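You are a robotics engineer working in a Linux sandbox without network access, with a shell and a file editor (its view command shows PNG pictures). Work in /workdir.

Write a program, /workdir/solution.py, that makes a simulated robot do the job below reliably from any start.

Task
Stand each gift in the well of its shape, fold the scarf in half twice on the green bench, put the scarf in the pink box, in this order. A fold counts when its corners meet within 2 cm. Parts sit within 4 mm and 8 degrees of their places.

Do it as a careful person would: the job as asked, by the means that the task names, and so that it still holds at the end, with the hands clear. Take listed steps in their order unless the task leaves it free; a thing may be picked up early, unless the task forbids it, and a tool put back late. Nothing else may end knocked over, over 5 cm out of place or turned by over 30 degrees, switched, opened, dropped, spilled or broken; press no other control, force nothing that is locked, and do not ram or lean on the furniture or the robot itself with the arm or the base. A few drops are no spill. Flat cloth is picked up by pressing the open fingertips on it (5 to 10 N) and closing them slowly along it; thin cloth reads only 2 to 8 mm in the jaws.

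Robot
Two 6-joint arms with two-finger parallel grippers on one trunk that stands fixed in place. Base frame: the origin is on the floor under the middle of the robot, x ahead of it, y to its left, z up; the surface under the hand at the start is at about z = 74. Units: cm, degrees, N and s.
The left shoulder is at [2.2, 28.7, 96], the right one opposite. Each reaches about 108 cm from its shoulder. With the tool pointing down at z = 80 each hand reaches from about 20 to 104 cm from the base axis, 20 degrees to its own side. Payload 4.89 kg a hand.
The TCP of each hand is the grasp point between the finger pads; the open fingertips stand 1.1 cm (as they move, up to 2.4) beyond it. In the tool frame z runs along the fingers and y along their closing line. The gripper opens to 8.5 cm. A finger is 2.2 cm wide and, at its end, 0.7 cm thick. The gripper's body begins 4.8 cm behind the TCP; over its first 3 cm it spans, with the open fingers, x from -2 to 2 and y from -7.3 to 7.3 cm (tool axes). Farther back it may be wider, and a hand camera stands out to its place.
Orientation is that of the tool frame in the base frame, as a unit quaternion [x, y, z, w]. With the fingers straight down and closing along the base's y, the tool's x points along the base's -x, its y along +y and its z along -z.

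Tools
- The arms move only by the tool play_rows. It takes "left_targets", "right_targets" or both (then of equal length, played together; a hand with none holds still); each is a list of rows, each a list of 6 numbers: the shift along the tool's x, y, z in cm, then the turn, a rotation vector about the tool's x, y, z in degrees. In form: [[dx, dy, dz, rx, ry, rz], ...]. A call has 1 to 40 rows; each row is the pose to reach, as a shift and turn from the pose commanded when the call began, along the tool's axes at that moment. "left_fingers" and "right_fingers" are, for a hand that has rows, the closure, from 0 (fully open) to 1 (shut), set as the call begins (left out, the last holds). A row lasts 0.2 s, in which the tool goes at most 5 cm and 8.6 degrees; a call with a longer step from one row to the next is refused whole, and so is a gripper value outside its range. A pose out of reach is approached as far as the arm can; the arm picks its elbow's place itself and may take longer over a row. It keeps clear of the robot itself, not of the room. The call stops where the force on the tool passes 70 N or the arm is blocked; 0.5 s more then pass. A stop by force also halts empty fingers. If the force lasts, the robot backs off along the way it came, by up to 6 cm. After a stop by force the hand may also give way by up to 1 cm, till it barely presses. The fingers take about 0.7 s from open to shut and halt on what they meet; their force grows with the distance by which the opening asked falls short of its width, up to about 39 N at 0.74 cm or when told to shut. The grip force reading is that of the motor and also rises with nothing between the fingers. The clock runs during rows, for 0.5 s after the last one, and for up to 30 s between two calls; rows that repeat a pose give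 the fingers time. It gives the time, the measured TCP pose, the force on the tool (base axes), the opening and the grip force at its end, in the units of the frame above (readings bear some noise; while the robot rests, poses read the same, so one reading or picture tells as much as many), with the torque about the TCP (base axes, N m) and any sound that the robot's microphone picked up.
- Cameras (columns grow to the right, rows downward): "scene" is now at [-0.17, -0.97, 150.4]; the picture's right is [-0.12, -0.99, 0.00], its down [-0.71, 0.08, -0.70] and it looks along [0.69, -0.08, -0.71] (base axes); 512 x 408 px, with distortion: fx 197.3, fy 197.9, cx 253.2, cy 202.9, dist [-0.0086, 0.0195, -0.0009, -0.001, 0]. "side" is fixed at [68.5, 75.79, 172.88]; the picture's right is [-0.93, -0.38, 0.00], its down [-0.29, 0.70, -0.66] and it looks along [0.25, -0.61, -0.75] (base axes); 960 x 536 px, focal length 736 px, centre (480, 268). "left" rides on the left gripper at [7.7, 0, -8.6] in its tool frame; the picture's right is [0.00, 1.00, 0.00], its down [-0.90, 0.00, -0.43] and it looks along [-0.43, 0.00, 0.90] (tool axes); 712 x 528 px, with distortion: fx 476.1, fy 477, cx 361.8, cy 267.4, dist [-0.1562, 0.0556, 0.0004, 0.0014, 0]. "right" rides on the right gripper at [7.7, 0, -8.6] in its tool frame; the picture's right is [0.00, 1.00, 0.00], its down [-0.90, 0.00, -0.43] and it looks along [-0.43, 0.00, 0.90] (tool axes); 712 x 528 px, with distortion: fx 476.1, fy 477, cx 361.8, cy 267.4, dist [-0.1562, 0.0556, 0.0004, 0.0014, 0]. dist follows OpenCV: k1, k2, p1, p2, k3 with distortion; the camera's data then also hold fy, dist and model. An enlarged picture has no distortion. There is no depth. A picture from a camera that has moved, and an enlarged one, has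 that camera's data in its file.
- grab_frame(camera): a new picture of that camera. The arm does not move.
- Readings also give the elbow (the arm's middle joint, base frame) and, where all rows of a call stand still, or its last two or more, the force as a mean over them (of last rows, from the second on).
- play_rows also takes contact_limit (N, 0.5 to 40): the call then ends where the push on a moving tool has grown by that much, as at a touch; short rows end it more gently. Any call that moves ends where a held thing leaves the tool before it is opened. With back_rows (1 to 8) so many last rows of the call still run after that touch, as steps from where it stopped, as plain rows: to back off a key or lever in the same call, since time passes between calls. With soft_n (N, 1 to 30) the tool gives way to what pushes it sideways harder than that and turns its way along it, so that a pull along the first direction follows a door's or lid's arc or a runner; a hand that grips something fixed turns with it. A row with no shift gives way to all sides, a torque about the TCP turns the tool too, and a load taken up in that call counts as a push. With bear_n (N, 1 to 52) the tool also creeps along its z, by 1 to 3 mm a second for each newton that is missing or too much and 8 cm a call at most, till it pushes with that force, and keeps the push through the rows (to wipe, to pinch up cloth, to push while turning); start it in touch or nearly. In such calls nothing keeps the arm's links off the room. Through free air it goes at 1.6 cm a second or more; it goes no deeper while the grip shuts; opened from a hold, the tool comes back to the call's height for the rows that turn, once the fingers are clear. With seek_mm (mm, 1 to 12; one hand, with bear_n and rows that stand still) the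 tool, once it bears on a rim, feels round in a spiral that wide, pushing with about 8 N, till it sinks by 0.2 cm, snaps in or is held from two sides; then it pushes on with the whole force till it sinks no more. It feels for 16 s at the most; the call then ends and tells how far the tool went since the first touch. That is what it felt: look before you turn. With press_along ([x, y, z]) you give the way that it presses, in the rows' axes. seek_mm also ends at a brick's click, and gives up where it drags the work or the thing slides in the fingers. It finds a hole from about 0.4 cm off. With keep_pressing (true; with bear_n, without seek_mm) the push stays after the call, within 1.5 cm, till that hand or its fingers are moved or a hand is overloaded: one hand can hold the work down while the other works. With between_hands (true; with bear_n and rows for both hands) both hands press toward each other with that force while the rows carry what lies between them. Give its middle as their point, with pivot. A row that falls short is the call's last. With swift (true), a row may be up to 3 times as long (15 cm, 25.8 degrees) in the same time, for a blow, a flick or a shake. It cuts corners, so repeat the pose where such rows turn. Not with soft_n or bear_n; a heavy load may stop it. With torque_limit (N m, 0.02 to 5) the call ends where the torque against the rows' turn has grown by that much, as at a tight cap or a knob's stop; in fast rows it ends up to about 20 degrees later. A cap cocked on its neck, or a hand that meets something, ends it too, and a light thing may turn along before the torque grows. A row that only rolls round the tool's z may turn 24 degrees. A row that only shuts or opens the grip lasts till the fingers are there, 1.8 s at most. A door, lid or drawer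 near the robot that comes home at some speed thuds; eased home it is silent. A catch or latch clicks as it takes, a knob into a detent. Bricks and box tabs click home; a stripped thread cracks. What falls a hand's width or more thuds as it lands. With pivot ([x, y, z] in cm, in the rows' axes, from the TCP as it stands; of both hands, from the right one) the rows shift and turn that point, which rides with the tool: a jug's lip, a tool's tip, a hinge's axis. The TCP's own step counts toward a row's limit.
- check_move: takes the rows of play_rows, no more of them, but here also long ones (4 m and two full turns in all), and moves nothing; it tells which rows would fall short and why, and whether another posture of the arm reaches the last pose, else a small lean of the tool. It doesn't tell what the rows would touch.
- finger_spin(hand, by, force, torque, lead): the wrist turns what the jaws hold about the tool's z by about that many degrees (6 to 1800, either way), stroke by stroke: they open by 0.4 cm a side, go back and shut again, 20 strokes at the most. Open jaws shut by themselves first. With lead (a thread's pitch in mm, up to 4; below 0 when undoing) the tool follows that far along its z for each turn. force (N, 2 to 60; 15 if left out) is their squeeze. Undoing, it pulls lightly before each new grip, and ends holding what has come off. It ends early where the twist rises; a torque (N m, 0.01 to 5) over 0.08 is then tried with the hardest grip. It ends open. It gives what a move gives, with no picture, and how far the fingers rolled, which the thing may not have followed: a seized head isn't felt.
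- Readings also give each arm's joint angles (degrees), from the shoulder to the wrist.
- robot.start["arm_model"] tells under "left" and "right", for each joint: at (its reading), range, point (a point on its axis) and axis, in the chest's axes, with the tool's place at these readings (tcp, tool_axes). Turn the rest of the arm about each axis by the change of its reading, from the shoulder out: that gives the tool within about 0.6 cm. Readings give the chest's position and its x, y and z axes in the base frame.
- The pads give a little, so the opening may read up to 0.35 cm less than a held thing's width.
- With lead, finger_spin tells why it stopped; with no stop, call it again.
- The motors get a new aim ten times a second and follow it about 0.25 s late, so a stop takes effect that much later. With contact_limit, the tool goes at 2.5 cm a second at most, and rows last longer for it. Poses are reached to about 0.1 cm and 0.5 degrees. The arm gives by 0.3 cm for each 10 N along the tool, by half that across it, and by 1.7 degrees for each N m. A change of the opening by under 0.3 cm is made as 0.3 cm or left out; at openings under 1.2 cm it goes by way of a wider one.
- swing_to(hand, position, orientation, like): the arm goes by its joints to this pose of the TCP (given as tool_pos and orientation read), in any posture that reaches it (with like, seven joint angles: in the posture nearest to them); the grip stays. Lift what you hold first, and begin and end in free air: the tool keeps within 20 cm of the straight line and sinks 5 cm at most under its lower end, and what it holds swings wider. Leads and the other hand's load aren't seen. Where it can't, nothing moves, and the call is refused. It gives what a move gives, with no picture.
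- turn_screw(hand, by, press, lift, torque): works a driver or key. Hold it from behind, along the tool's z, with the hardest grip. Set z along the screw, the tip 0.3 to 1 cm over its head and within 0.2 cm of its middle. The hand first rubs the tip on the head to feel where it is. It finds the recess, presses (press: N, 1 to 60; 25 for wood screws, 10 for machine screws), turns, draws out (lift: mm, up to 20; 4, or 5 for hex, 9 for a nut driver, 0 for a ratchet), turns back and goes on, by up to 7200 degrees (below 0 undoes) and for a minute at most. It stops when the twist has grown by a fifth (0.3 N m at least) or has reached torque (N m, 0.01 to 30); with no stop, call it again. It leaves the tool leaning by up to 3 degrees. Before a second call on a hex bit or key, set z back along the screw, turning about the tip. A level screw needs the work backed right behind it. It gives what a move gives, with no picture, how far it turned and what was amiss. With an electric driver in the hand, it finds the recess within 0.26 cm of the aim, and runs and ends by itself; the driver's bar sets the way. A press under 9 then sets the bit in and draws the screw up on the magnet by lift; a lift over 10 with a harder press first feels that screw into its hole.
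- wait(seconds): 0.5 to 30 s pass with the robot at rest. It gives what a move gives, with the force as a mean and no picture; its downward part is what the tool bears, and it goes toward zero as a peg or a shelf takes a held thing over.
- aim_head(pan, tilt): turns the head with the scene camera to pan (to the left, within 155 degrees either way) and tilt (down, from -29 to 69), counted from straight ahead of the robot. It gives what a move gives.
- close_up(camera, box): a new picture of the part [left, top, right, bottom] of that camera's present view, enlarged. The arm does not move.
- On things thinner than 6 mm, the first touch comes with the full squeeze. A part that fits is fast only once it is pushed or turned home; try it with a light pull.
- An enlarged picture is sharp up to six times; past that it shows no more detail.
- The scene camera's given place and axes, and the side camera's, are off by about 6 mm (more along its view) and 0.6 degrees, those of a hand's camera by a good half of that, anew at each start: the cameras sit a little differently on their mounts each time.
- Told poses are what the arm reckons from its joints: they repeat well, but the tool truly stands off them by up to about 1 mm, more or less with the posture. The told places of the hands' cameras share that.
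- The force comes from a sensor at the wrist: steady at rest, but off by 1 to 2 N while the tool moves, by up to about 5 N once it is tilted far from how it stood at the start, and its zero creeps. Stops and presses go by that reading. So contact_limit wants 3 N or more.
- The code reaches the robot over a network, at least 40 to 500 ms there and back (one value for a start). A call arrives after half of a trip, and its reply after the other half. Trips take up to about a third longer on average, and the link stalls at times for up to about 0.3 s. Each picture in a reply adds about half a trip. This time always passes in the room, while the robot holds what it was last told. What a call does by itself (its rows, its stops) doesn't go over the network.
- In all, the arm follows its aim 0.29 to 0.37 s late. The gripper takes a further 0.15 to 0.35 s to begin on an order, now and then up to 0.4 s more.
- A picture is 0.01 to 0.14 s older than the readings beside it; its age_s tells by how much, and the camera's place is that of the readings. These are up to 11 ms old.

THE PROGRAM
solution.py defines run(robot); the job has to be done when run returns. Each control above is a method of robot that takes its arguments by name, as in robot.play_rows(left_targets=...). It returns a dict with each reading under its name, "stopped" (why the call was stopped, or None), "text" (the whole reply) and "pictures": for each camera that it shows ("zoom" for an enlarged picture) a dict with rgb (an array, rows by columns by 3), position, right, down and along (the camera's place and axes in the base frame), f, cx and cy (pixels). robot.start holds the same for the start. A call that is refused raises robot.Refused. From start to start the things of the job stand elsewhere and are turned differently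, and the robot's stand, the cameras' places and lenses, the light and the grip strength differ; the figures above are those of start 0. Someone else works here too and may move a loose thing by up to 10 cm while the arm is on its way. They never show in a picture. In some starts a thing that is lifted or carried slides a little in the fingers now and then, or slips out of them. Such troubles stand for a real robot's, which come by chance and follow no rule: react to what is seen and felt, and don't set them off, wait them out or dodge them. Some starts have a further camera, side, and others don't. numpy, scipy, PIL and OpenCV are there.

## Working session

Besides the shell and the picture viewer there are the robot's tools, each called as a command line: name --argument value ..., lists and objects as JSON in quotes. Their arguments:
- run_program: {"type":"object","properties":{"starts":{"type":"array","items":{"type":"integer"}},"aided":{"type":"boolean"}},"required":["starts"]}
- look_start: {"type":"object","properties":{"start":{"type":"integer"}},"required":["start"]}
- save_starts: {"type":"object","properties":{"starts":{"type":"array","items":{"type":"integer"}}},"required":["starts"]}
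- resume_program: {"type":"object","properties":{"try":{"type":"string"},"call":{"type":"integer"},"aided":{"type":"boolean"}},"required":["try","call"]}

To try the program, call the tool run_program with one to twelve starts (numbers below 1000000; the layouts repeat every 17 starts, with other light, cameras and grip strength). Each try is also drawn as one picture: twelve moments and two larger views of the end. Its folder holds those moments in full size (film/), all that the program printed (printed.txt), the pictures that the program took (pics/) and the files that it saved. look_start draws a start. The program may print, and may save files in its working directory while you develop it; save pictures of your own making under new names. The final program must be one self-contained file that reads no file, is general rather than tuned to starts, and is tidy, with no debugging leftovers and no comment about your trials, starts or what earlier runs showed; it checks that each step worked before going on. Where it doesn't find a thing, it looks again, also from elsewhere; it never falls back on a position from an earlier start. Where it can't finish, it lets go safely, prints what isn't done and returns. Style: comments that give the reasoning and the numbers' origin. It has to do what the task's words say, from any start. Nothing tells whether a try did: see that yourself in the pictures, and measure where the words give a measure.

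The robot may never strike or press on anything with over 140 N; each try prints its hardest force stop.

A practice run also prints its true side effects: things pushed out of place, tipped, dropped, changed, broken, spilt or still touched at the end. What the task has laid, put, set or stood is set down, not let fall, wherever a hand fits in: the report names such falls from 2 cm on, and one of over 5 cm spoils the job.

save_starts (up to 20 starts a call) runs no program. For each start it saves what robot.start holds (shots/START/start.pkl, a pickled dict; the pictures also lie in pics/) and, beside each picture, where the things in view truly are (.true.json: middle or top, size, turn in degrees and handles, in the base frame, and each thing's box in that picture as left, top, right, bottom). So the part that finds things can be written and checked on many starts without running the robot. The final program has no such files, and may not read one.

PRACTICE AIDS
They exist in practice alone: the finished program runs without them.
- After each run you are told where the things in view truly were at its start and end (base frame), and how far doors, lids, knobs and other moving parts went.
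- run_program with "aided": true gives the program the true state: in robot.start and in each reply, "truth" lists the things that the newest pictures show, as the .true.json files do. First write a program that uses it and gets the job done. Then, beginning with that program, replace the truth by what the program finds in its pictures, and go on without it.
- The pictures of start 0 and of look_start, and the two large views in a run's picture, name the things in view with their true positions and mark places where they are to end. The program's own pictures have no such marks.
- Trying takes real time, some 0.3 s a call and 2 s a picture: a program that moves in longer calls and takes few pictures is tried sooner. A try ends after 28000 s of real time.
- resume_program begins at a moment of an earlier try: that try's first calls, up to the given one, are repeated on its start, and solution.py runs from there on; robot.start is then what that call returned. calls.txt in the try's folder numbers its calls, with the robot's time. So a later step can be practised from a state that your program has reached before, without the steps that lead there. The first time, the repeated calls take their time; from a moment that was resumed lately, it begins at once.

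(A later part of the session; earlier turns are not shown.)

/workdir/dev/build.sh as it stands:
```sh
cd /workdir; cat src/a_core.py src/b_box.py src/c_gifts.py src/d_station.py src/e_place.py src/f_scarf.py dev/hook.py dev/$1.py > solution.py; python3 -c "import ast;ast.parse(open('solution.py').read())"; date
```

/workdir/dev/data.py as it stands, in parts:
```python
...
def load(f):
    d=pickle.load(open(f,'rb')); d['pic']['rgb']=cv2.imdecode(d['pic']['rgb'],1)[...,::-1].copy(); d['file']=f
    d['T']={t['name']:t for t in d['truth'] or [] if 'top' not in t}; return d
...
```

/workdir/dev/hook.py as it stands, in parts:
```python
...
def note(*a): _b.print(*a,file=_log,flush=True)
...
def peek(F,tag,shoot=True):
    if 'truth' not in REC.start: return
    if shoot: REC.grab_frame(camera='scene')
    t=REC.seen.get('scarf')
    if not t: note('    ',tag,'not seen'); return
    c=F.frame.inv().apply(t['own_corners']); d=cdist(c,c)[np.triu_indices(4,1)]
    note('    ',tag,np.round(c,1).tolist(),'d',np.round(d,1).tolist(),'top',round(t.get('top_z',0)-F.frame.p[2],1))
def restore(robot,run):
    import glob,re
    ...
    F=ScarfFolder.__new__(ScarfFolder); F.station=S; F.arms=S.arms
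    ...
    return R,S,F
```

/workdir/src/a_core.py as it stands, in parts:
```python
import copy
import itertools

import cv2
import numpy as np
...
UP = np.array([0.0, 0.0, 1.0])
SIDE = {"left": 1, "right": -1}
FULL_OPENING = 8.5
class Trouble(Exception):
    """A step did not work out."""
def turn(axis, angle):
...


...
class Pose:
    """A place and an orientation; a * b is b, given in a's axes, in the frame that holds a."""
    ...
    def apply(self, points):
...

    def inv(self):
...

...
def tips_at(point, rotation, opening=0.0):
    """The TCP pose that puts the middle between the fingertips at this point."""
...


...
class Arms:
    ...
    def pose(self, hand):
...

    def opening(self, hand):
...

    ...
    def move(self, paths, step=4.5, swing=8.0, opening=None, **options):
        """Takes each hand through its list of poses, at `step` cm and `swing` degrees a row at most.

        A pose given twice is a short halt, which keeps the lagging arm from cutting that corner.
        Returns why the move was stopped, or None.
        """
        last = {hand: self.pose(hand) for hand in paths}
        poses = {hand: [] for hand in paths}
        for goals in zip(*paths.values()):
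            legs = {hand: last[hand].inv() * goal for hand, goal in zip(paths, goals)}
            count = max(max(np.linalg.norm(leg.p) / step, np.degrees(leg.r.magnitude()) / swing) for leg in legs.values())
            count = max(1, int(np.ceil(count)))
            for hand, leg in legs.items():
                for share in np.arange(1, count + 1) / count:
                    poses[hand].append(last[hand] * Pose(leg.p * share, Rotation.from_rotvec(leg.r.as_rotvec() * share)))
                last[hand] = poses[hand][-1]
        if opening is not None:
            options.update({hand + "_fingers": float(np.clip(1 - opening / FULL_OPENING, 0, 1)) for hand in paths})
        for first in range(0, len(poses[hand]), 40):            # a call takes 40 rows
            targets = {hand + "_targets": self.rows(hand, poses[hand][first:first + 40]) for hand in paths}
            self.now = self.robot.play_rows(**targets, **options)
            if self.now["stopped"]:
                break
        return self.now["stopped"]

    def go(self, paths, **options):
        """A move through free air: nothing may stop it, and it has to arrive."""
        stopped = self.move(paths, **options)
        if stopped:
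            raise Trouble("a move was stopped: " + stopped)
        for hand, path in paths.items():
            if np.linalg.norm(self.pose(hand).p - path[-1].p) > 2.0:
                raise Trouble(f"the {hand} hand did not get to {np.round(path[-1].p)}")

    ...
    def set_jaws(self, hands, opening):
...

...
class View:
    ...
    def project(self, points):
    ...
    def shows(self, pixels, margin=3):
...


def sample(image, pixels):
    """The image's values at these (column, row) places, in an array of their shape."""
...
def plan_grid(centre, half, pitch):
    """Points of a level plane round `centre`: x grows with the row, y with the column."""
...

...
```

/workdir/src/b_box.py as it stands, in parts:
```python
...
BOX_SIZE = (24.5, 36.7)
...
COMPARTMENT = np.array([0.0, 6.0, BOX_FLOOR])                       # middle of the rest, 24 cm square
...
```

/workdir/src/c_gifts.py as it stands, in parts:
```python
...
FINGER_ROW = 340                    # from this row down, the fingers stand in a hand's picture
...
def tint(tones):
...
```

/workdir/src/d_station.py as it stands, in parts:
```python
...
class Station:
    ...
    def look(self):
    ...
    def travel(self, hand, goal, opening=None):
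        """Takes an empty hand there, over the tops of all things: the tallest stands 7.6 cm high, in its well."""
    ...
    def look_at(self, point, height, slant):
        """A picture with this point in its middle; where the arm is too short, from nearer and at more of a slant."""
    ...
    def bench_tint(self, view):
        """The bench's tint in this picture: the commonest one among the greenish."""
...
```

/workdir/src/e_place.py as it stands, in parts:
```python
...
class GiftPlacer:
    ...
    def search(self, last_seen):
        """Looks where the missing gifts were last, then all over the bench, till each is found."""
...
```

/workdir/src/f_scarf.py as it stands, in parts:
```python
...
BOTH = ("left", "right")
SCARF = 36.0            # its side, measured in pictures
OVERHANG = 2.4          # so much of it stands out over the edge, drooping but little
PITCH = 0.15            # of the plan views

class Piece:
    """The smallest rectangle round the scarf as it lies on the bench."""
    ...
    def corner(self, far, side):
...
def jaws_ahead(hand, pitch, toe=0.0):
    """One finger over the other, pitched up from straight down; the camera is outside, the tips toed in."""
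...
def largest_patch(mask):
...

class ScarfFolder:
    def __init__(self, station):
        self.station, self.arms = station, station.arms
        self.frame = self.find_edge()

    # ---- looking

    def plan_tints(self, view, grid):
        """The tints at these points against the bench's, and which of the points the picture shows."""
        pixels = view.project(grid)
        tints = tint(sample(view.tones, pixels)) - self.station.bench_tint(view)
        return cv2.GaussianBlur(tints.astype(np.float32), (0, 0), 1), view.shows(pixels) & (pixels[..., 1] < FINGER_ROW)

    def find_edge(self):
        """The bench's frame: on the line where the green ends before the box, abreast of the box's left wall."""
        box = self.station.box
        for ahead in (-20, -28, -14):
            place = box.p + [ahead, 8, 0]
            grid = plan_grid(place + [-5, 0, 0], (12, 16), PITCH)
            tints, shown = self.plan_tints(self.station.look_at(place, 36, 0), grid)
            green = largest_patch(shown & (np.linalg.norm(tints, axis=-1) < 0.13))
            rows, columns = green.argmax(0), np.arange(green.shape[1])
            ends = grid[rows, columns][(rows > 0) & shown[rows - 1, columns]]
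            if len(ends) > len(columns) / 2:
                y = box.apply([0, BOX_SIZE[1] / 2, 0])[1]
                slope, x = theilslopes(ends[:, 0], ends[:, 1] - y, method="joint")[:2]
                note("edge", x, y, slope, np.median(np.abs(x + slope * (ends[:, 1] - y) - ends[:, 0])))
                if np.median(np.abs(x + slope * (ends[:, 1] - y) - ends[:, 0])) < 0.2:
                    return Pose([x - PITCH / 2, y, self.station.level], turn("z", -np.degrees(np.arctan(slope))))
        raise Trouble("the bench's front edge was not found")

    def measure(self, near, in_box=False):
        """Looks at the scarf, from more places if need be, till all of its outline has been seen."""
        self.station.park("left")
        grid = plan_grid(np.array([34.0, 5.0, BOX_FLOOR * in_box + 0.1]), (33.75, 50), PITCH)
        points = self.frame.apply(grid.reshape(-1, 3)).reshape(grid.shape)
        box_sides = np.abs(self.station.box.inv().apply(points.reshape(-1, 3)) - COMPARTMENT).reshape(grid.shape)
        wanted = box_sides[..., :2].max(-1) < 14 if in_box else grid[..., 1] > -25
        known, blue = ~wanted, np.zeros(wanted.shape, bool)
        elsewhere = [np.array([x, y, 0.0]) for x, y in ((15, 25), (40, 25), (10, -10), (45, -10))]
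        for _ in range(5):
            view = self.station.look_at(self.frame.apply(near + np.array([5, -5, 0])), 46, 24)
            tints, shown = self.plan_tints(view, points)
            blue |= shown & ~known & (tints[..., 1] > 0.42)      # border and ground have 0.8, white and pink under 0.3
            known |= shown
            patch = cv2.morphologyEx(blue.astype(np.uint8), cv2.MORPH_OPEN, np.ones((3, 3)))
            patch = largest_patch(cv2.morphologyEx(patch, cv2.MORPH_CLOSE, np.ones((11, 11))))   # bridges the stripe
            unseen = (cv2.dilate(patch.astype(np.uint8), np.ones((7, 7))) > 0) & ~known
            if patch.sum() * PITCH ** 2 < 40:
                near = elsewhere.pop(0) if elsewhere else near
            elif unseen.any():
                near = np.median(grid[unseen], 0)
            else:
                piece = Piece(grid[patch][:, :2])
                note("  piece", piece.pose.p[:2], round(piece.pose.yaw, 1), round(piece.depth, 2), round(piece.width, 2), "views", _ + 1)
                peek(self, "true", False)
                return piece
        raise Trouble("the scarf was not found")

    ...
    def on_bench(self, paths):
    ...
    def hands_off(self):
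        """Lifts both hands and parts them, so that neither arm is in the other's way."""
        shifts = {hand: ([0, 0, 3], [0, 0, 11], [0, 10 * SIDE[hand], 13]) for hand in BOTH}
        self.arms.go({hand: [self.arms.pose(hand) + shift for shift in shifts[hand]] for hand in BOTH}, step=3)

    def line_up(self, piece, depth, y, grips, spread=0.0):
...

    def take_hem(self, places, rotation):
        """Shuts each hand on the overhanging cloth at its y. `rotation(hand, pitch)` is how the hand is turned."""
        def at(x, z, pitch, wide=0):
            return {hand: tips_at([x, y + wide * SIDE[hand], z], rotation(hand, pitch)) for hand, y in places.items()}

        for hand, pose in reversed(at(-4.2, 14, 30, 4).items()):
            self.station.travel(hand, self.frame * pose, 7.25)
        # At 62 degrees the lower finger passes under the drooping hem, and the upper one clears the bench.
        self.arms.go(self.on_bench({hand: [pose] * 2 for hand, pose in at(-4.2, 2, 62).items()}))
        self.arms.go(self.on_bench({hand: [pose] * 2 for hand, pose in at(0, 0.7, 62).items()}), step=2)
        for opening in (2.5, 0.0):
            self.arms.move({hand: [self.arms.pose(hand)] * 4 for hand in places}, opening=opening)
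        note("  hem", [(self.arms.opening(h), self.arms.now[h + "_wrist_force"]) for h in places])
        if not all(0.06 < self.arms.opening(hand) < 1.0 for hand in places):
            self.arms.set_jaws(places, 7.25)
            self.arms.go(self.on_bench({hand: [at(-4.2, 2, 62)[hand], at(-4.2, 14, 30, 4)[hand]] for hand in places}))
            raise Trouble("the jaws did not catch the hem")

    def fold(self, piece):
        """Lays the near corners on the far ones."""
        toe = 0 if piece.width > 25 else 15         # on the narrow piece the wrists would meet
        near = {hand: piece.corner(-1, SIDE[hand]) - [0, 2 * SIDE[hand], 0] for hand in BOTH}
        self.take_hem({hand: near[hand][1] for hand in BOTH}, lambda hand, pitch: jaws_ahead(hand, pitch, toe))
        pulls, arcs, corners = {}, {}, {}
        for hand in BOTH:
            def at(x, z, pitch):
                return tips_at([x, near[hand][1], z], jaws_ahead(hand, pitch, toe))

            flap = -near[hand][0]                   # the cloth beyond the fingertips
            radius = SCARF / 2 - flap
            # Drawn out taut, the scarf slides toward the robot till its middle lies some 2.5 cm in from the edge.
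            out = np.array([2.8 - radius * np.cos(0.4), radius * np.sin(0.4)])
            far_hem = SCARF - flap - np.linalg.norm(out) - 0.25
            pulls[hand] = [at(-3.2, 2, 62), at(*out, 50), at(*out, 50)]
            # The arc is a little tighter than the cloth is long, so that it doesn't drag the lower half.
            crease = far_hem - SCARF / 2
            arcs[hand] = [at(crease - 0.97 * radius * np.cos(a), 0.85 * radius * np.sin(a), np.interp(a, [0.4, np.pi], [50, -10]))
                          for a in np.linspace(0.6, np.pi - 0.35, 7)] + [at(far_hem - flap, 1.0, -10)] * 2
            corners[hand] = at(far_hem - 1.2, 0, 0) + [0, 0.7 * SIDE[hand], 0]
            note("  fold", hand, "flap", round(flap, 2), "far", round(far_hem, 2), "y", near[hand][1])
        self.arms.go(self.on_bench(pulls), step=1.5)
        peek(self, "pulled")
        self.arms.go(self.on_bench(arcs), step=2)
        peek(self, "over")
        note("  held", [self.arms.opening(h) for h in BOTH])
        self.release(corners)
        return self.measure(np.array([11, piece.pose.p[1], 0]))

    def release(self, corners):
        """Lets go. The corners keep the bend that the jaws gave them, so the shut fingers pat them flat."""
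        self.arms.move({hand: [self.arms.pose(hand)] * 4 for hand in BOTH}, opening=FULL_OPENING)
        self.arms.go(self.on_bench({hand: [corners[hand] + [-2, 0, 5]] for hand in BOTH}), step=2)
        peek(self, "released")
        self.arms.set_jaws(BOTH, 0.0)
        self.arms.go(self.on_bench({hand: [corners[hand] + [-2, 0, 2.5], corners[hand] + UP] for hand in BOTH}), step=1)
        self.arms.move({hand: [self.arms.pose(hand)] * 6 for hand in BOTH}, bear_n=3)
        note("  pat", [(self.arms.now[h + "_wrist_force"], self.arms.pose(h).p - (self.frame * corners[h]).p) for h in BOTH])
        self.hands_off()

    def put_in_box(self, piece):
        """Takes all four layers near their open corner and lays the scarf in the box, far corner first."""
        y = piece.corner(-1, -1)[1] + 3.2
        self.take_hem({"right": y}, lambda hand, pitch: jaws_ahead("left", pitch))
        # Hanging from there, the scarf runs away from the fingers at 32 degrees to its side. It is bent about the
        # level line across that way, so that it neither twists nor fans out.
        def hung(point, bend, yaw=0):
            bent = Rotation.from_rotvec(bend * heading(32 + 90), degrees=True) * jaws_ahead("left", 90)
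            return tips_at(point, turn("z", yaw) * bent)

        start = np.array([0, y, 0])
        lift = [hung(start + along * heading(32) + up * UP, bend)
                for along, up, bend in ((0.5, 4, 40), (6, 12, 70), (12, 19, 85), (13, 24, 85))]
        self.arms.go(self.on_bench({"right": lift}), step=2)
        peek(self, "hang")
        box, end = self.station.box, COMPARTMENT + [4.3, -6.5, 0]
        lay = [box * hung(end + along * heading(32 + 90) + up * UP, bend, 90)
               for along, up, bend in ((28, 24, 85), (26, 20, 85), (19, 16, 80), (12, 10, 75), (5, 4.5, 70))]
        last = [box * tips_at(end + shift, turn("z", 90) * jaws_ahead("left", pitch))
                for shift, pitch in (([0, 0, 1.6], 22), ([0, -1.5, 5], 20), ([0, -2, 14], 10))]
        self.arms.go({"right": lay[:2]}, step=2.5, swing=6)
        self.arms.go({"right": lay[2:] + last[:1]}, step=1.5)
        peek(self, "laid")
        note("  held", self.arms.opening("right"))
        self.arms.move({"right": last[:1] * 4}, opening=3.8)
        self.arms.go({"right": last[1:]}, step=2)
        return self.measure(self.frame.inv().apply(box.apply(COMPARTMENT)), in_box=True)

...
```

```bash
cd /workdir && python3 - <<'EOF'
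s=open('src/f_scarf.py').read()
s=s.replace("""            def at(x, z, pitch):
                return tips_at([x, near[hand][1], z], jaws_ahead(hand, pitch, toe))
""","""            def at(x, z, pitch):        # shutting, the jaws drew the hem in by 0.4 cm at each end; this tautens it again
                return tips_at([x, near[hand][1] + TAUT * SIDE[hand], z], jaws_ahead(hand, pitch, toe))
""")
s=s.replace("PITCH = 0.15 ","TAUT = 0.5\nPITCH = 0.15 ")
s=s.replace("corners[hand] = at(far_hem - 1.2, 0, 0) + [0, 0.7 * SIDE[hand], 0]","corners[hand] = at(far_hem - 2.2, 0, 0) + [0, -0.8 * SIDE[hand], 0]")
s=s.replace("""* 6 for hand in BOTH}, bear_n=3)""","""* 12 for hand in BOTH}, bear_n=10)""")
s=s.replace("""        self.arms.go({hand: [self.arms.pose(hand) + shift for shift in shifts[hand]] for hand in BOTH}, step=3)
""","""        paths = {hand: [self.arms.pose(hand) + shift for shift in shifts[hand]] for hand in BOTH}
        for _ in BOTH:          # as each hand parts from the cloth, the robot may stop and tell so
            if not self.arms.move(paths, step=3):
                return
        self.arms.go(paths, step=3)
""")
open('src/f_scarf.py','w').write(s)
EOF
cat > dev/g6.py <<'EOF'
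def run(robot):
    R,S,F=restore(robot,'023_start3'); A=S.arms
    try:
        peek(F,'gripped')
        F.take_hem=lambda *a:None
        p=Piece.__new__(Piece); p.depth=36; p.width=35.7; p.pose=Pose([15.4,26,0])
        F.measure=lambda *a: peek(F,'end')
        F.fold(p)
    except Trouble as e: note('TROUBLE',e,R.n); R.grab_frame(camera='scene')
EOF
sh dev/build.sh g6
```

```text
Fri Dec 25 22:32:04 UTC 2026
```

resume_program --try "023_start3" --call 47 --aided true

```text
start 3: the program ran to its end; ended at 96 s after 13 calls; force stops 0; side effects: none; picture: runs/026_start3/film.png
truly, at the start (base frame, cm): ring box middle [68.6, -27.8, 75.5], turned -161.0 degrees; scent bottle middle [68.8, -18.6, 76.2], turned 99.0 degrees; pill box middle [66.8, -12.3, 75.2], turned 74.0 degrees; lipstick case middle [89.1, -63.3, 77.2], turned -77.0 degrees; scarf ring middle [81.7, -55.9, 75.2], turned 116.0 degrees; brooch box middle [76.6, -67.1, 75.4], turned 72.0 degrees; locket box middle [67.1, -51.1, 75.3], turned -157.0 degrees; scarf middle [91.5, 10.9, 74.1], its own corners [[71.7, 26.4, 74.0], [75.4, -8.6, 74.0], [111.3, -4.9, 74.0], [107.5, 30.4, 74.0]], 100% lying open; green bench top [97.7, -27.5, 74.0], turned -90.0 degrees; pink box top [89.0, -27.5, 74.4], turned -90.0 degrees
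truly, at the end (base frame, cm): ring box middle [68.6, -27.8, 75.5], turned -161.0 degrees; scent bottle middle [68.8, -18.6, 76.2], turned 99.0 degrees; pill box middle [66.8, -12.3, 75.2], turned 74.0 degrees; lipstick case middle [89.1, -63.3, 77.2], turned -77.0 degrees; scarf ring middle [81.7, -55.9, 75.2], turned 116.0 degrees; brooch box middle [76.6, -67.1, 75.4], turned 72.0 degrees; locket box middle [67.1, -51.1, 75.3], turned -157.0 degrees; scarf middle [74.4, 10.7, 74.1], its own corners [[83.5, 28.3, 74.2], [83.0, -6.8, 74.9], [81.6, -7.4, 74.0], [82.0, 28.6, 74.0]], 49% lying open; green bench top [97.7, -27.5, 74.0], turned -90.0 degrees; pink box top [89.0, -27.5, 74.4], turned -90.0 degrees; folded teal t-shirt middle [83.6, 52.9, 79.2], turned -91.0 degrees; folded teal t-shirt middle [84.4, 52.3, 77.1], turned -89.0 degrees; folded teal t-shirt middle [84.2, 52.7, 75.0], turned -89.0 degrees; pink box middle [89.0, -33.5, 75.5], turned -90.0 degrees
```

```bash
cd /workdir && cat runs/026_start3/log.txt
```

```text
edge 62.64862271104537 -15.045214678061598 0.0 0.0
     gripped [[-2.2, 43.5, 1.9], [-2.2, 8.4, 1.9], [33.3, 7.9, 0.1], [33.4, 43.9, 0.1]] d [35.1, 50.3, 35.6, 35.5, 50.3, 36.0] top 1.9
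  fold left flap 2.6 far 20.28 y 41.85
  fold right flap 2.6 far 20.28 y 10.149999999999999
     pulled [[-13.2, 43.9, 7.6], [-13.2, 8.1, 7.6], [19.0, 7.6, 0.1], [19.4, 43.6, 0.1]] d [35.8, 49.1, 33.5, 33.1, 48.8, 36.0] top 7.6
     over [[18.0, 44.1, 3.2], [18.1, 8.1, 3.3], [19.0, 7.6, 0.1], [19.4, 43.6, 0.1]] d [36.0, 36.6, 3.4, 3.4, 35.7, 36.0] top 3.3
  held [0.15, 0.15]
     released [[20.9, 43.3, 0.4], [20.4, 8.2, 1.1], [19.0, 7.6, 0.1], [19.4, 43.6, 0.1]] d [35.1, 35.8, 1.6, 1.8, 35.4, 36.0] top 1.1
  pat [([-2.8, 0.7, 10.3], array([-0.01,  0.07,  0.11])), ([-1.6, -0.9, 10.2], array([0.05, 0.02, 0.05]))]
     end [[20.9, 43.3, 0.3], [20.4, 8.2, 1.0], [19.0, 7.6, 0.1], [19.4, 43.6, 0.1]] d [35.1, 35.8, 1.5, 1.8, 35.4, 36.0] top 1.0
```

```bash
cd /workdir && cat > dev/g6.py <<'EOF'
def run(robot):
    R,S,F=restore(robot,'023_start3'); A=S.arms
    BITE,Z,TAUT,INSET=1.4,-0.1,0.15,1.6
    try:
        ys={h:26+SIDE[h]*(17.9-INSET) for h in BOTH}
        def at(x,z,pitch,w=0): return F.on_bench({h:[tips_at([x,ys[h]+w*SIDE[h],z],jaws_ahead(h,pitch))] for h in BOTH})
        def path(*ps): return {h:sum((p[h] for p in ps),[]) for h in BOTH}
        x0=-2.55+BITE
        A.go(path(at(x0-3.5,Z+1.0,62),at(x0,Z,62),at(x0,Z,62)),step=2)
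        for o in (2.5,0.): A.move({h:[A.pose(h)]*4 for h in BOTH},opening=o)
        note([A.opening(h) for h in BOTH]); peek(F,'gripped')
        flap=BITE; radius=18-flap
        out=np.array([2.8-radius*np.cos(.4),radius*np.sin(.4)]); far=36-flap-np.linalg.norm(out)-.25; note('far',far)
        A.go(path(at(-3.2,1.5,62,TAUT),at(*out,50,TAUT),at(*out,50,TAUT)),step=1.5); peek(F,'pulled')
        far=F.frame.inv().apply(R.seen['scarf']['own_corners'])[2:,0].mean()
        arc=[at(far-18-.97*radius*np.cos(a),.85*radius*np.sin(a),np.interp(a,[.4,np.pi],[50,-10]),TAUT) for a in np.linspace(.6,np.pi-.35,7)]+[at(far-flap,1.0,-10,TAUT)]*2
        A.go(path(*arc[:4],arc[3]),step=2); S.look(); peek(F,'top',False)
        A.go(path(*arc[4:]),step=2); peek(F,'over')
        A.move({h:[A.pose(h)]*4 for h in BOTH},opening=FULL_OPENING); peek(F,'open')
        A.move({h:[A.pose(h)+6*UP] for h in BOTH},step=2); peek(F,'up'); S.look()
    except Trouble as e: note('TROUBLE',e,R.n); R.grab_frame(camera='scene')
EOF
sh dev/build.sh g6
```

```text
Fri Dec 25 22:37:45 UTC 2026
```

resume_program --try "023_start3" --call 44 --aided true

```text
start 3: the program ran to its end; ended at 88 s after 15 calls; force stops 0; side effects: none; picture: runs/027_start3/film.png
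truly, at the start (base frame, cm): ring box middle [68.6, -27.8, 75.5], turned -161.0 degrees; scent bottle middle [68.8, -18.6, 76.2], turned 99.0 degrees; pill box middle [66.8, -12.3, 75.2], turned 74.0 degrees; lipstick case middle [89.1, -63.3, 77.2], turned -77.0 degrees; scarf ring middle [81.7, -55.9, 75.2], turned 116.0 degrees; brooch box middle [76.6, -67.1, 75.4], turned 72.0 degrees; locket box middle [67.1, -51.1, 75.3], turned -157.0 degrees; scarf middle [91.5, 10.9, 74.1], its own corners [[71.7, 26.4, 74.0], [75.4, -8.6, 74.0], [111.3, -4.9, 74.0], [107.5, 30.4, 74.0]], 100% lying open; green bench top [97.7, -27.5, 74.0], turned -90.0 degrees; pink box top [89.0, -27.5, 74.4], turned -90.0 degrees
truly, at the end (base frame, cm): ring box middle [68.6, -27.8, 75.5], turned -161.0 degrees; scent bottle middle [68.8, -18.6, 76.2], turned 99.0 degrees; pill box middle [66.8, -12.3, 75.2], turned 74.0 degrees; lipstick case middle [89.1, -63.3, 77.2], turned -77.0 degrees; scarf ring middle [81.7, -55.9, 75.2], turned 116.0 degrees; brooch box middle [76.6, -67.1, 75.4], turned 72.0 degrees; locket box middle [67.1, -51.1, 75.3], turned -157.0 degrees; scarf middle [74.2, 10.9, 74.1], its own corners [[82.8, 28.8, 74.3], [82.7, -7.0, 74.4], [82.9, -7.1, 74.0], [82.9, 28.9, 74.0]], 53% lying open; green bench top [97.7, -27.5, 74.0], turned -90.0 degrees; pink box top [89.0, -27.5, 74.4], turned -90.0 degrees; folded teal t-shirt middle [84.4, 52.3, 77.1], turned -89.0 degrees; folded teal t-shirt middle [83.6, 52.9, 79.2], turned -91.0 degrees; folded teal t-shirt middle [84.2, 52.7, 75.0], turned -89.0 degrees; pink box middle [89.0, -33.5, 75.5], turned -90.0 degrees
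```

```bash
cd /workdir && cat runs/027_start3/log.txt; python3 -c "
import cv2,numpy as np,glob
ims=[cv2.imread(n) for n in sorted(glob.glob('runs/027_start3/pics/*_right.png'))[-2:]]
cv2.imwrite('v/a.png',np.hstack(ims))
"
```

```text
edge 62.64862271104537 -15.045214678061598 0.0 0.0
[0.15, 0.15]
     gripped [[-2.1, 43.9, 0.5], [-2.0, 8.1, 0.5], [33.3, 7.9, 0.1], [33.5, 43.9, 0.1]] d [35.8, 50.5, 35.6, 35.3, 50.4, 36.0] top 0.6
far 20.28663731543939
     pulled [[-13.4, 43.9, 7.2], [-13.2, 7.9, 7.1], [20.2, 7.9, 0.1], [20.2, 43.9, 0.1]] d [36.0, 49.8, 34.3, 34.1, 49.6, 36.0] top 7.2
     top [[3.9, 44.0, 15.1], [4.0, 8.0, 14.9], [20.2, 7.9, 0.1], [20.3, 43.9, 0.1]] d [36.0, 42.4, 22.2, 21.9, 42.1, 36.0] top 15.2
     over [[19.0, 43.9, 2.1], [18.9, 8.0, 1.8], [20.3, 7.9, 0.1], [20.3, 43.9, 0.1]] d [35.9, 36.1, 2.4, 2.2, 36.0, 36.0] top 2.1
     open [[20.2, 43.8, 0.4], [20.1, 8.0, 0.5], [20.3, 7.9, 0.1], [20.3, 43.9, 0.1]] d [35.8, 35.9, 0.3, 0.5, 35.9, 36.0] top 0.7
     up [[20.2, 43.8, 0.4], [20.1, 8.0, 0.5], [20.3, 7.9, 0.1], [20.3, 43.9, 0.1]] d [35.8, 35.9, 0.3, 0.5, 35.9, 36.0] top 0.7
```

View /workdir/v/a.png

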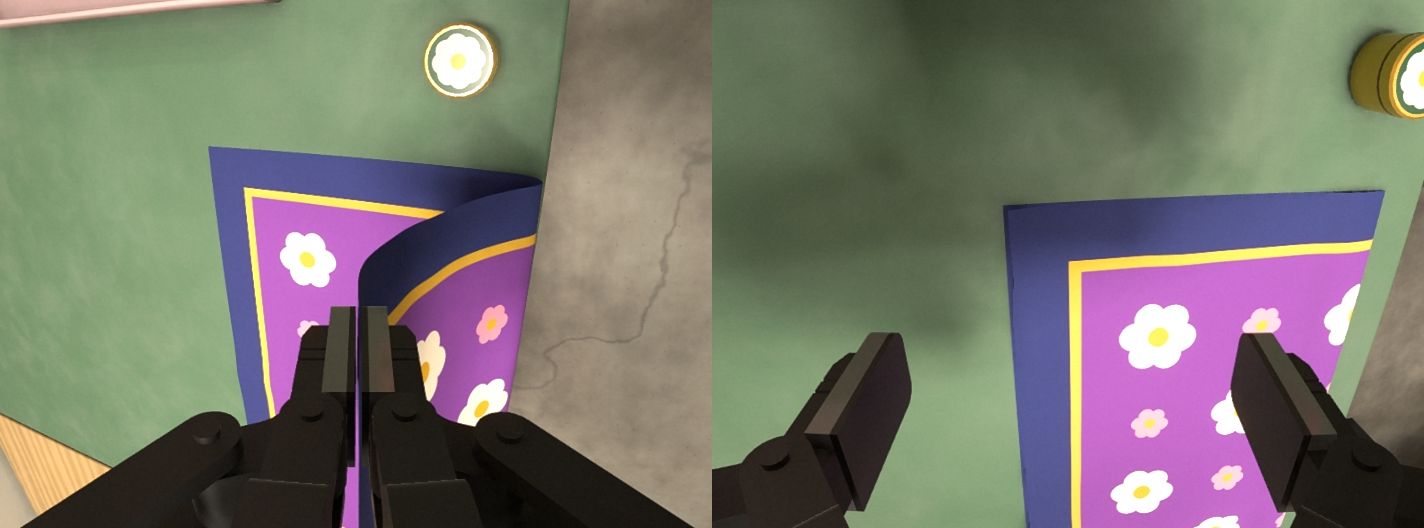

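```bash
cd /workdir && python3 - <<'EOF'
s=open('src/a_core.py').read()
old=s[s.index("        for first in range(0, len(poses[hand]), 40):"):s.index("    def go(self, paths")]
new='''        first = 0
        while first < len(poses[hand]):
            targets = {hand + "_targets": self.rows(hand, poses[hand][first:first + 40]) for hand in paths}    # a call's limit
            self.now = self.robot.play_rows(**targets, **options)
            parted = re.search(r"row (\\d+).*left the tool", self.now["stopped"] or "")
            if parted and all(self.opening(hand) > 7 for hand in paths):
                first += int(parted[1])         # wide open jaws have lost nothing: they came off the cloth they pressed
            elif self.now["stopped"]:
                return self.now["stopped"]
            else:
                first += 40
        return None

'''
s=s.replace(old,new).replace("import itertools\n","import itertools\nimport re\n")
open('src/a_core.py','w').write(s)

s=open('src/f_scarf.py').read()
s=s.replace("TAUT = 0.5\n","BITE = 1.4              # so much of that goes into the jaws; a deeper bite leaves a lasting kink in the corner\n")
a=s.index("class ScarfFolder:")
s=s[:a]+'''def border(grid, inside, shown, y):
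    """The straight line on which `inside` begins, going down the grid's rows: its x at this y, and its slope."""
    rows, columns = inside.argmax(0), np.arange(inside.shape[1])
    ends = grid[rows, columns][(rows > 0) & shown[rows - 1, columns]]
    if len(ends) > len(columns) / 2:
        slope, x = theilslopes(ends[:, 0], ends[:, 1] - y, method="joint")[:2]
        if np.median(np.abs(x + slope * (ends[:, 1] - y) - ends[:, 0])) < 0.2:
            return x - (grid[1, 0, 0] - grid[0, 0, 0]) / 2, slope
    return None


'''+s[a:]
a=s.index("    def plan_tints"); b=s.index("    def measure")
s=s[:a]+'''    def plan_tints(self, view, grid):
        """The tints at these points against the bench's, and which of the points the picture shows."""
        pixels = view.project(grid)
        tints = tint(sample(view.tones, pixels)) - self.station.bench_tint(view)
        return cv2.GaussianBlur(tints.astype(np.float32), (0, 0), 1), view.shows(pixels) & (pixels[..., 1] < FINGER_ROW)

    def blue_at(self, view, grid):
        """Which of these points of the bench's frame have the scarf's tint, and which the picture shows."""
        tints, shown = self.plan_tints(view, self.frame.apply(grid.reshape(-1, 3)).reshape(grid.shape))
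        return shown & (tints[..., 1] > 0.42), shown        # its border and ground have 0.8, white and pink under 0.3

    def find_edge(self):
        """The bench's frame: on the line where the green ends before the box, abreast of the box's left wall."""
        box = self.station.box
        y = box.apply([0, BOX_SIZE[1] / 2, 0])[1]
        for ahead in (-20, -28, -14):
            place = box.p + [ahead, 8, 0]
            grid = plan_grid(place + [-5, 0, 0], (12, 16), PITCH)
            tints, shown = self.plan_tints(self.station.look_at(place, 36, 0), grid)
            line = border(grid, largest_patch(shown & (np.linalg.norm(tints, axis=-1) < 0.13)), shown, y)
            if line:
                note("edge", line[0] + PITCH / 2, y, line[1])
                return Pose([line[0], y, self.station.level], turn("z", -np.degrees(np.arctan(line[1]))))
        raise Trouble("the bench's front edge was not found")

    def far_hem(self, x, ys):
        """From over the half-made fold: where the far hem, expected at x, truly lies abreast of each hand."""
        grid = plan_grid(np.array([x, ys["right"] + 4.5, 0.1]), (4, 4.5), PITCH)[::-1]
        line = border(grid, *self.blue_at(self.station.look(), grid), ys["right"])
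        note("  far hem", x, line)
        x, slope = line or (x, 0.0)
        return {hand: x + np.clip(slope * (y - ys["right"]), -1, 1) for hand, y in ys.items()}

'''+s[b:]
s=s.replace('''            tints, shown = self.plan_tints(view, points)
            blue |= shown & ~known & (tints[..., 1] > 0.42)      # border and ground have 0.8, white and pink under 0.3
''','''            seen_blue, shown = self.blue_at(view, grid)
            blue |= seen_blue & ~known
''')
s=s.replace('''        points = self.frame.apply(grid.reshape(-1, 3)).reshape(grid.shape)
        box_sides = np.abs(self.station.box.inv().apply(points.reshape(-1, 3)) - COMPARTMENT).reshape(grid.shape)
''','''        box_sides = np.abs((self.station.box.inv() * self.frame).apply(grid.reshape(-1, 3)) - COMPARTMENT).reshape(grid.shape)
''')
s=s.replace('''        paths = {hand: [self.arms.pose(hand) + shift for shift in shifts[hand]] for hand in BOTH}
        for _ in BOTH:          # as each hand parts from the cloth, the robot may stop and tell so
            if not self.arms.move(paths, step=3):
                return
        self.arms.go(paths, step=3)
''','''        self.arms.go({hand: [self.arms.pose(hand) + shift for shift in shifts[hand]] for hand in BOTH}, step=3)
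''')
a=s.index("    def take_hem"); b=s.index("    def put_in_box")
s=s[:a]+'''    def take_hem(self, spots, rotation):
        """Shuts each hand on the overhanging cloth, its fingertips at its spot. `rotation(hand, pitch)` is how it is turned."""
        def at(back, up, pitch, wide=0):
            return {hand: self.frame * tips_at(spot + [-back, wide * SIDE[hand], up], rotation(hand, pitch))
                    for hand, spot in spots.items()}

        for hand, pose in reversed(at(3.5, 14, 30, 4).items()):
            self.station.travel(hand, pose, 7.25)
        # At 62 degrees the lower finger passes under the drooping hem, and the upper one clears the bench.
        self.arms.go({hand: [pose] * 2 for hand, pose in at(3.5, 1.2, 62).items()})
        self.arms.go({hand: [pose] * 2 for hand, pose in at(0, 0, 62).items()}, step=2)
        for opening in (2.5, 0.0):
            self.arms.move({hand: [self.arms.pose(hand)] * 4 for hand in spots}, opening=opening)
        note("  hem", [(self.arms.opening(h), self.arms.now[h + "_wrist_force"]) for h in spots])
        if not all(0.06 < self.arms.opening(hand) < 1.0 for hand in spots):
            self.arms.set_jaws(spots, 7.25)
            self.arms.go({hand: [at(3.5, 1.2, 62)[hand], at(3.5, 14, 30, 4)[hand]] for hand in spots})
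            raise Trouble("the jaws did not catch the hem")

    def fold(self, piece):
        """Lays the near corners on the far ones."""
        toe = 0 if piece.width > 25 else 15         # on the narrow piece the wrists would meet
        spots = {hand: piece.corner(-1, SIDE[hand]) + [BITE, -1.6 * SIDE[hand], -0.1] for hand in BOTH}
        self.take_hem(spots, lambda hand, pitch: jaws_ahead(hand, pitch, toe))
        peek(self, "gripped")
        ys = {hand: spots[hand][1] + 0.15 * SIDE[hand] for hand in BOTH}        # just enough to keep the hem straight
        radius = SCARF / 2 - BITE

        def at(hand, x, z, pitch):
            return self.frame * tips_at([x, ys[hand], z], jaws_ahead(hand, pitch, toe))

        def arc(hand, far, angles):
            """A little tighter than the cloth is long, so that it doesn't drag the lower half."""
            return [at(hand, far - SCARF / 2 - 0.97 * radius * np.cos(angle), 0.85 * radius * np.sin(angle),
                       np.interp(angle, [0.4, np.pi], [50, -10])) for angle in angles]

        # Drawn out taut, the scarf slides toward the robot till its middle lies some 2.5 cm in from the edge.
        out = np.array([2.8 - radius * np.cos(0.4), radius * np.sin(0.4)])
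        expected = SCARF - BITE - np.linalg.norm(out) - 0.25        # the last is its sag
        self.arms.go({hand: [at(hand, -3.2, 1.5, 62)] + [at(hand, *out, 50)] * 2 for hand in BOTH}, step=1.5)
        self.arms.go({hand: arc(hand, expected, (0.6, 0.97, 1.33, 1.7, 1.7)) for hand in BOTH}, step=2)
        far = self.far_hem(expected, ys)
        peek(self, "top", False)
        self.arms.go({hand: arc(hand, far[hand], (2.06, 2.43, 2.79)) + [at(hand, far[hand] - BITE, 1.0, -10)] * 2
                      for hand in BOTH}, step=2)
        note("  held", [self.arms.opening(h) for h in BOTH])
        self.arms.move({hand: [self.arms.pose(hand)] * 4 for hand in BOTH}, opening=FULL_OPENING)
        self.hands_off()
        return self.measure(np.array([11, piece.pose.p[1], 0]))

'''+s[b:]
s=s.replace('''        self.take_hem({"right": y}, lambda hand, pitch: jaws_ahead("left", pitch))
''','''        start = np.array([-0.4, y, 0.1])        # a deeper bite, as the layers may lie half a centimetre apart
        self.take_hem({"right": start}, lambda hand, pitch: jaws_ahead("left", pitch))
        peek(self, "gripped")
''').replace('''        start = np.array([0, y, 0])
''','')
open('src/f_scarf.py','w').write(s)
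EOF
sh dev/build.sh g3; sed -n '/def put_in_box/,/def first_fold/p' src/f_scarf.py
```

```text
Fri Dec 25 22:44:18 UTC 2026
    def put_in_box(self, piece):
        """Takes all four layers near their open corner and lays the scarf in the box, far corner first."""
        y = piece.corner(-1, -1)[1] + 3.2
        start = np.array([-0.4, y, 0.1])        # a deeper bite, as the layers may lie half a centimetre apart
        self.take_hem({"right": start}, lambda hand, pitch: jaws_ahead("left", pitch))
        peek(self, "gripped")
        # Hanging from there, the scarf runs away from the fingers at 32 degrees to its side. It is bent about the
        # level line across that way, so that it neither twists nor fans out.
        def hung(point, bend, yaw=0):
            bent = Rotation.from_rotvec(bend * heading(32 + 90), degrees=True) * jaws_ahead("left", 90)
            return tips_at(point, turn("z", yaw) * bent)

        lift = [hung(start + along * heading(32) + up * UP, bend)
                for along, up, bend in ((0.5, 4, 40), (6, 12, 70), (12, 19, 85), (13, 24, 85))]
        self.arms.go(self.on_bench({"right": lift}), step=2)
        peek(self, "hang")
        box, end = self.station.box, COMPARTMENT + [4.3, -6.5, 0]
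        lay = [box * hung(end + along * heading(32 + 90) + up * UP, bend, 90)
               for along, up, bend in ((28, 24, 85), (26, 20, 85), (19, 16, 80), (12, 10, 75), (5, 4.5, 70))]
        last = [box * tips_at(end + shift, turn("z", 90) * jaws_ahead("left", pitch))
                for shift, pitch in (([0, 0, 1.6], 22), ([0, -1.5, 5], 20), ([0, -2, 14], 10))]
        self.arms.go({"right": lay[:2]}, step=2.5, swing=6)
        self.arms.go({"right": lay[2:] + last[:1]}, step=1.5)
        peek(self, "laid")
        note("  held", self.arms.opening("right"))
        self.arms.move({"right": last[:1] * 4}, opening=3.8)
        self.arms.go({"right": last[1:]}, step=2)
        return self.measure(self.frame.inv().apply(box.apply(COMPARTMENT)), in_box=True)

    def first_fold(self):
```

run_program --starts '[0,3]' --aided true

```text
start 0: the program ran to its end; ended at 359 s after 214 calls; force stops 0; side effects: none; picture: runs/028_start0/film.png
truly, at the start (base frame, cm): ring box middle [64.5, -3.8, 75.5], turned -91.0 degrees; scent bottle middle [64.9, -12.4, 76.2], turned -100.0 degrees; pill box middle [63.1, 3.1, 75.2], turned -67.0 degrees; lipstick case middle [59.0, -5.2, 77.2], turned -105.0 degrees; scarf ring middle [64.1, -19.3, 75.2], turned -83.0 degrees; brooch box middle [61.7, -44.4, 75.4], turned 164.0 degrees; locket box middle [78.8, -44.8, 75.3], turned -104.0 degrees; scarf middle [84.3, 24.1, 74.1], its own corners [[65.8, 41.1, 74.0], [66.8, 5.9, 74.0], [102.8, 6.8, 74.0], [101.8, 42.3, 74.0]], 100% lying open; green bench top [92.7, -12.5, 74.0], turned -90.0 degrees; pink box top [84.0, -12.5, 74.4], turned -90.0 degrees; pink box middle [84.0, -18.5, 75.5], turned -90.0 degrees
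truly, at the end (base frame, cm): ring box middle [92.7, -27.8, 76.7], turned -90.0 degrees; scent bottle middle [89.7, -33.1, 77.3], turned -90.0 degrees; pill box middle [86.9, -27.8, 76.4], turned -68.0 degrees; lipstick case middle [84.0, -33.3, 78.4], turned -90.0 degrees; scarf ring middle [81.1, -27.8, 76.4], turned -82.0 degrees; brooch box middle [78.1, -33.2, 76.5], turned -90.0 degrees; locket box middle [75.3, -27.7, 76.5], turned -89.0 degrees; scarf middle [73.1, 24.3, 74.0], its own corners [[55.1, 42.1, 73.0], [55.3, 6.2, 73.4], [91.2, 6.5, 74.0], [90.9, 42.5, 74.0]], 100% lying open; green bench top [92.7, -12.5, 74.0], turned -90.0 degrees; pink box top [84.0, -12.5, 74.4], turned -90.0 degrees; folded teal t-shirt middle [79.4, 67.3, 77.1], turned -89.0 degrees; folded teal t-shirt middle [78.6, 67.9, 79.2], turned -91.0 degrees; folded teal t-shirt middle [79.2, 67.7, 75.0], turned -89.0 degrees
truly, parts that move: ink pad lid turns from 0 (shut) to 175 (open) degrees: -0 at the start, -0 to -0 on the way, -0 at the end

start 3: the program ran to its end; ended at 354 s after 249 calls; force stops 0; side effects: none; picture: runs/028_start3/film.png
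truly, at the start (base frame, cm): ring box middle [68.6, -27.8, 75.5], turned -161.0 degrees; scent bottle middle [68.8, -18.6, 76.2], turned 99.0 degrees; pill box middle [66.8, -12.3, 75.2], turned 74.0 degrees; lipstick case middle [89.1, -63.3, 77.2], turned -77.0 degrees; scarf ring middle [81.7, -55.9, 75.2], turned 116.0 degrees; brooch box middle [76.6, -67.1, 75.4], turned 72.0 degrees; locket box middle [67.1, -51.1, 75.3], turned -157.0 degrees; scarf middle [91.5, 10.9, 74.1], its own corners [[71.7, 26.4, 74.0], [75.4, -8.6, 74.0], [111.3, -4.9, 74.0], [107.5, 30.4, 74.0]], 100% lying open; green bench top [97.7, -27.5, 74.0], turned -90.0 degrees; pink box top [89.0, -27.5, 74.4], turned -90.0 degrees
truly, at the end (base frame, cm): ring box middle [97.7, -42.8, 76.7], turned -180.0 degrees; scent bottle middle [94.8, -48.2, 77.3], turned 90.0 degrees; pill box middle [91.8, -42.8, 76.4], turned 74.0 degrees; lipstick case middle [88.9, -48.2, 78.4], turned -90.0 degrees; scarf ring middle [86.0, -42.8, 76.4], turned 111.0 degrees; brooch box middle [83.1, -48.2, 76.5], turned -30.0 degrees; locket box middle [80.3, -42.8, 76.5], turned 91.0 degrees; scarf middle [77.9, 11.3, 74.1], its own corners [[95.6, 2.5, 74.1], [59.9, 2.7, 73.8], [60.4, 2.1, 73.6], [96.3, 3.3, 74.0]], 52% lying open; green bench top [97.7, -27.5, 74.0], turned -90.0 degrees; pink box top [89.0, -27.5, 74.4], turned -90.0 degrees; folded teal t-shirt middle [83.6, 52.9, 79.2], turned -91.0 degrees; folded teal t-shirt middle [84.4, 52.3, 77.1], turned -89.0 degrees; folded teal t-shirt middle [84.2, 52.7, 75.0], turned -89.0 degrees
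truly, parts that move: ink pad lid turns from 0 (shut) to 175 (open) degrees: -0 at the start, -0 to -0 on the way, -0 at the end
```

```bash
cd /workdir && for r in runs/028_*; do echo == $r; grep -E "TROUBLE|STOP|SOUND|END" $r/log.txt; sed -n '/^edge/,$p' $r/log.txt | grep -v t-shirt; done
```

```text
== runs/028_start0
END 303.8 []
TROUBLE the left hand did not get to [51. 41. 76.] 213
edge 57.51338600246234 -0.14943193774027463 0.0
  piece [27.55 24.24] 1.2 37.38 35.46 views 2
     true [[8.4, 41.2, -0.0], [9.4, 6.0, -0.0], [45.4, 6.9, -0.0], [44.4, 42.4, -0.0]] d [35.2, 50.5, 36.0, 36.0, 50.5, 35.5] top 1.5
  slid None [([1.7, -0.6, 3.1], array([ 0.06, -0.01, -0.01])), ([2.0, -0.4, 2.9], array([0.07, 0.06, 0.02]))]
  piece [16.9 24.5] 0.0 33.45 35.85 views 2
     true [[-2.3, 42.2, -1.0], [-2.1, 6.3, -0.6], [33.8, 6.6, -0.0], [33.5, 42.6, -0.0]] d [35.9, 50.7, 35.8, 35.9, 50.8, 36.0] top 0.4
TROUBLE the left hand did not get to [51. 41. 76.] 213
== runs/028_start3
END 244.9 []
TROUBLE the left hand did not get to [89. 12. 85.] 248
edge 62.63358683001296 -15.052282743632958 0.0
  piece [29.53 25.99] 6.1 37.25 35.43 views 2
     true [[9.1, 41.5, 0.1], [12.8, 6.5, 0.1], [48.7, 10.2, 0.1], [44.9, 45.5, 0.1]] d [35.2, 50.5, 36.0, 36.1, 50.5, 35.5] top 1.6
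  slid None [([1.5, -0.5, 3.8], array([ 0.06, -0.03,  0.  ])), ([1.6, 0.3, 2.9], array([-0.01,  0.03,  0.03]))]
  piece [16.73 25.96] -0.4 33.34 35.94 views 2
     true [[-2.4, 43.9, -0.5], [-2.3, 8.1, -0.5], [33.3, 7.9, 0.1], [33.5, 43.9, 0.1]] d [35.8, 50.7, 35.9, 35.6, 50.6, 36.0] top 0.6
  hem [(0.12, [-1.3, -1.0, -0.1]), (0.15, [2.2, 1.6, 0.2])]
     gripped [[-2.3, 43.9, 0.5], [-1.9, 8.1, 0.3], [33.2, 7.9, 0.1], [33.4, 43.9, 0.1]] d [35.8, 50.6, 35.7, 35.1, 50.3, 36.0] top 0.6
  far hem 20.28663731543939 (np.float64(20.21163731543939), np.float64(0.0))
     top [[3.9, 44.1, 15.3], [4.1, 7.9, 14.8], [20.3, 8.4, 0.1], [20.0, 44.4, 0.1]] d [36.2, 42.1, 22.1, 21.9, 42.4, 36.0] top 15.3
  held [0.12, 0.15]
  piece [11.43 26.44] -0.4 17.97 36.65 views 1
     true [[20.6, 43.8, 0.2], [19.9, 8.1, 0.5], [20.4, 8.4, 0.1], [20.0, 44.4, 0.1]] d [35.7, 35.4, 0.9, 0.7, 36.3, 36.0] top 1.5
FOLD 1 316.8 230
  slid None [([1.0, 1.5, 3.7], array([ 0.04,  0.03, -0.08])), ([1.2, -2.3, 5.0], array([ 0.03,  0.02, -0.05]))]
  piece [17.2  26.67] 0.6 34.22 18.3 views 2
     true [[33.0, 17.6, 0.2], [-2.7, 17.8, -0.1], [-2.2, 17.2, -0.3], [33.7, 18.4, 0.1]] d [35.7, 35.2, 1.1, 0.8, 36.4, 35.9] top 1.6
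TROUBLE the left hand did not get to [89. 12. 85.] 248
```

```bash
cd /workdir && python3 -c "
import cv2,numpy as np,glob
ims=[cv2.imread(sorted(glob.glob(f'runs/028_start{s}/pics/*_scene.png'))[-1]) for s in (0,3)]
cv2.imwrite('v/a.png',cv2.resize(np.hstack(ims),None,fx=1.4,fy=1.4))
import pickle
for s in (0,3):
    d=pickle.load(open(sorted(glob.glob(f'runs/028_start{s}/p[0-9]*.pkl'))[-1],'rb'))
    print(d['last']['text'])
"; grep -v "^  \|MOVED" runs/028_start0/log.txt | head -20
```

```text
clock: 358.1
left_tool_pos: [51.07, 41.99, 80.52]
left_orientation: [0.635, 0.635, 0.312, 0.31]
left_wrist_force: [2.1, 2.2, 0.6]
left_ft_torque: [-0.24, 0.2, -0.3]
left_grip_width: 7.25
left_grasp_force: 0.1
left_joint angles: [-30.9, 50.2, 0.0, 155.7, 253.8, 66.2, -110.1]
left_elbow: [34.41, 58.19, 123.2]
left hand out of reach, approached as far as the arm can: row 4 (row 4: the arm would meet the robot's body; short by 1.6 cm and 3.0 degrees)
right_tool_pos: [51.0, 7.26, 79.06]
right_orientation: [-0.626, 0.627, -0.328, 0.328]
right_wrist_force: [-2.2, 0.3, 2.8]
right_ft_torque: [-0.08, 0.04, 0.05]
right_grip_width: 7.25
right_grasp_force: 0.2
right_joint angles: [49.0, 50.9, 0.0, 109.1, 203.4, 128.4, -56.7]
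right_elbow: [27.09, -16.7, 122.79]
left joints allow a turn about the tool's z of: [60.0, -280.0]
right joints allow a turn about the tool's z of: [230.0, -110.0]
chest position: [0.01, 0.01, 96.01]
chest axes: [[1.0, 0.0, 0.0], [0.0, 1.0, 0.0], [0.0, 0.0, 1.0]]
head pan, tilt: [-6.6, 45.6]
clock: 353.7
left_tool_pos: [82.28, 17.55, 87.93]
left_orientation: [0.609, 0.793, 0.0, 0.0]
left_wrist_force: [-0.3, 0.3, 0.0]
left_ft_torque: [-0.05, -0.02, 0.0]
left_grip_width: 8.53
left_grasp_force: 0.2
left_joint angles: [8.2, 48.2, 0.0, 59.9, 108.1, 90.0, -66.9]
left_elbow: [37.3, 36.79, 124.32]
left hand out of reach, approached as far as the arm can: row 11 (row 11: the arm would meet the other arm; short by 0.4 cm and 1.0 degrees)
right_tool_pos: [68.8, 11.48, 85.09]
right_orientation: [-0.003, 1.0, -0.002, 0.002]
right_wrist_force: [0.5, -0.2, 0.7]
right_ft_torque: [0.03, 0.09, -0.02]
right_grip_width: 8.53
right_grasp_force: 0.1
right_joint angles: [31.2, 53.4, 0.0, 54.6, 108.0, 90.3, 30.9]
right_elbow: [34.81, -23.8, 121.4]
left joints allow a turn about the tool's z of: [100.0, -240.0]
chest position: [0.01, -0.0, 96.0]
chest axes: [[1.0, 0.0, 0.0], [0.0, 1.0, 0.0], [0.0, 0.0, 1.0]]
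head pan, tilt: [-6.5, 43.9]
cal [ 84.01 -18.5   74.01] -0.2310950085050529 [-0.11  0.14  0.3   0.18  0.17 -0.23] 0.986228813559322 74.01
ring box t 47.0 3.6 -1 0
pill box t 83.2 3.2 0 0
scarf ring t 123.3 2.2 0 0
locket box t 162.1 2.8 76 90
brooch box t 199.1 3.46 -16 90
scent bottle t 232.4 1.8 80 90
lipstick case t 270.4 2.1 -14 0
END 303.8 []
edge 57.51338600246234 -0.14943193774027463 0.0
TROUBLE the left hand did not get to [51. 41. 76.] 213
```

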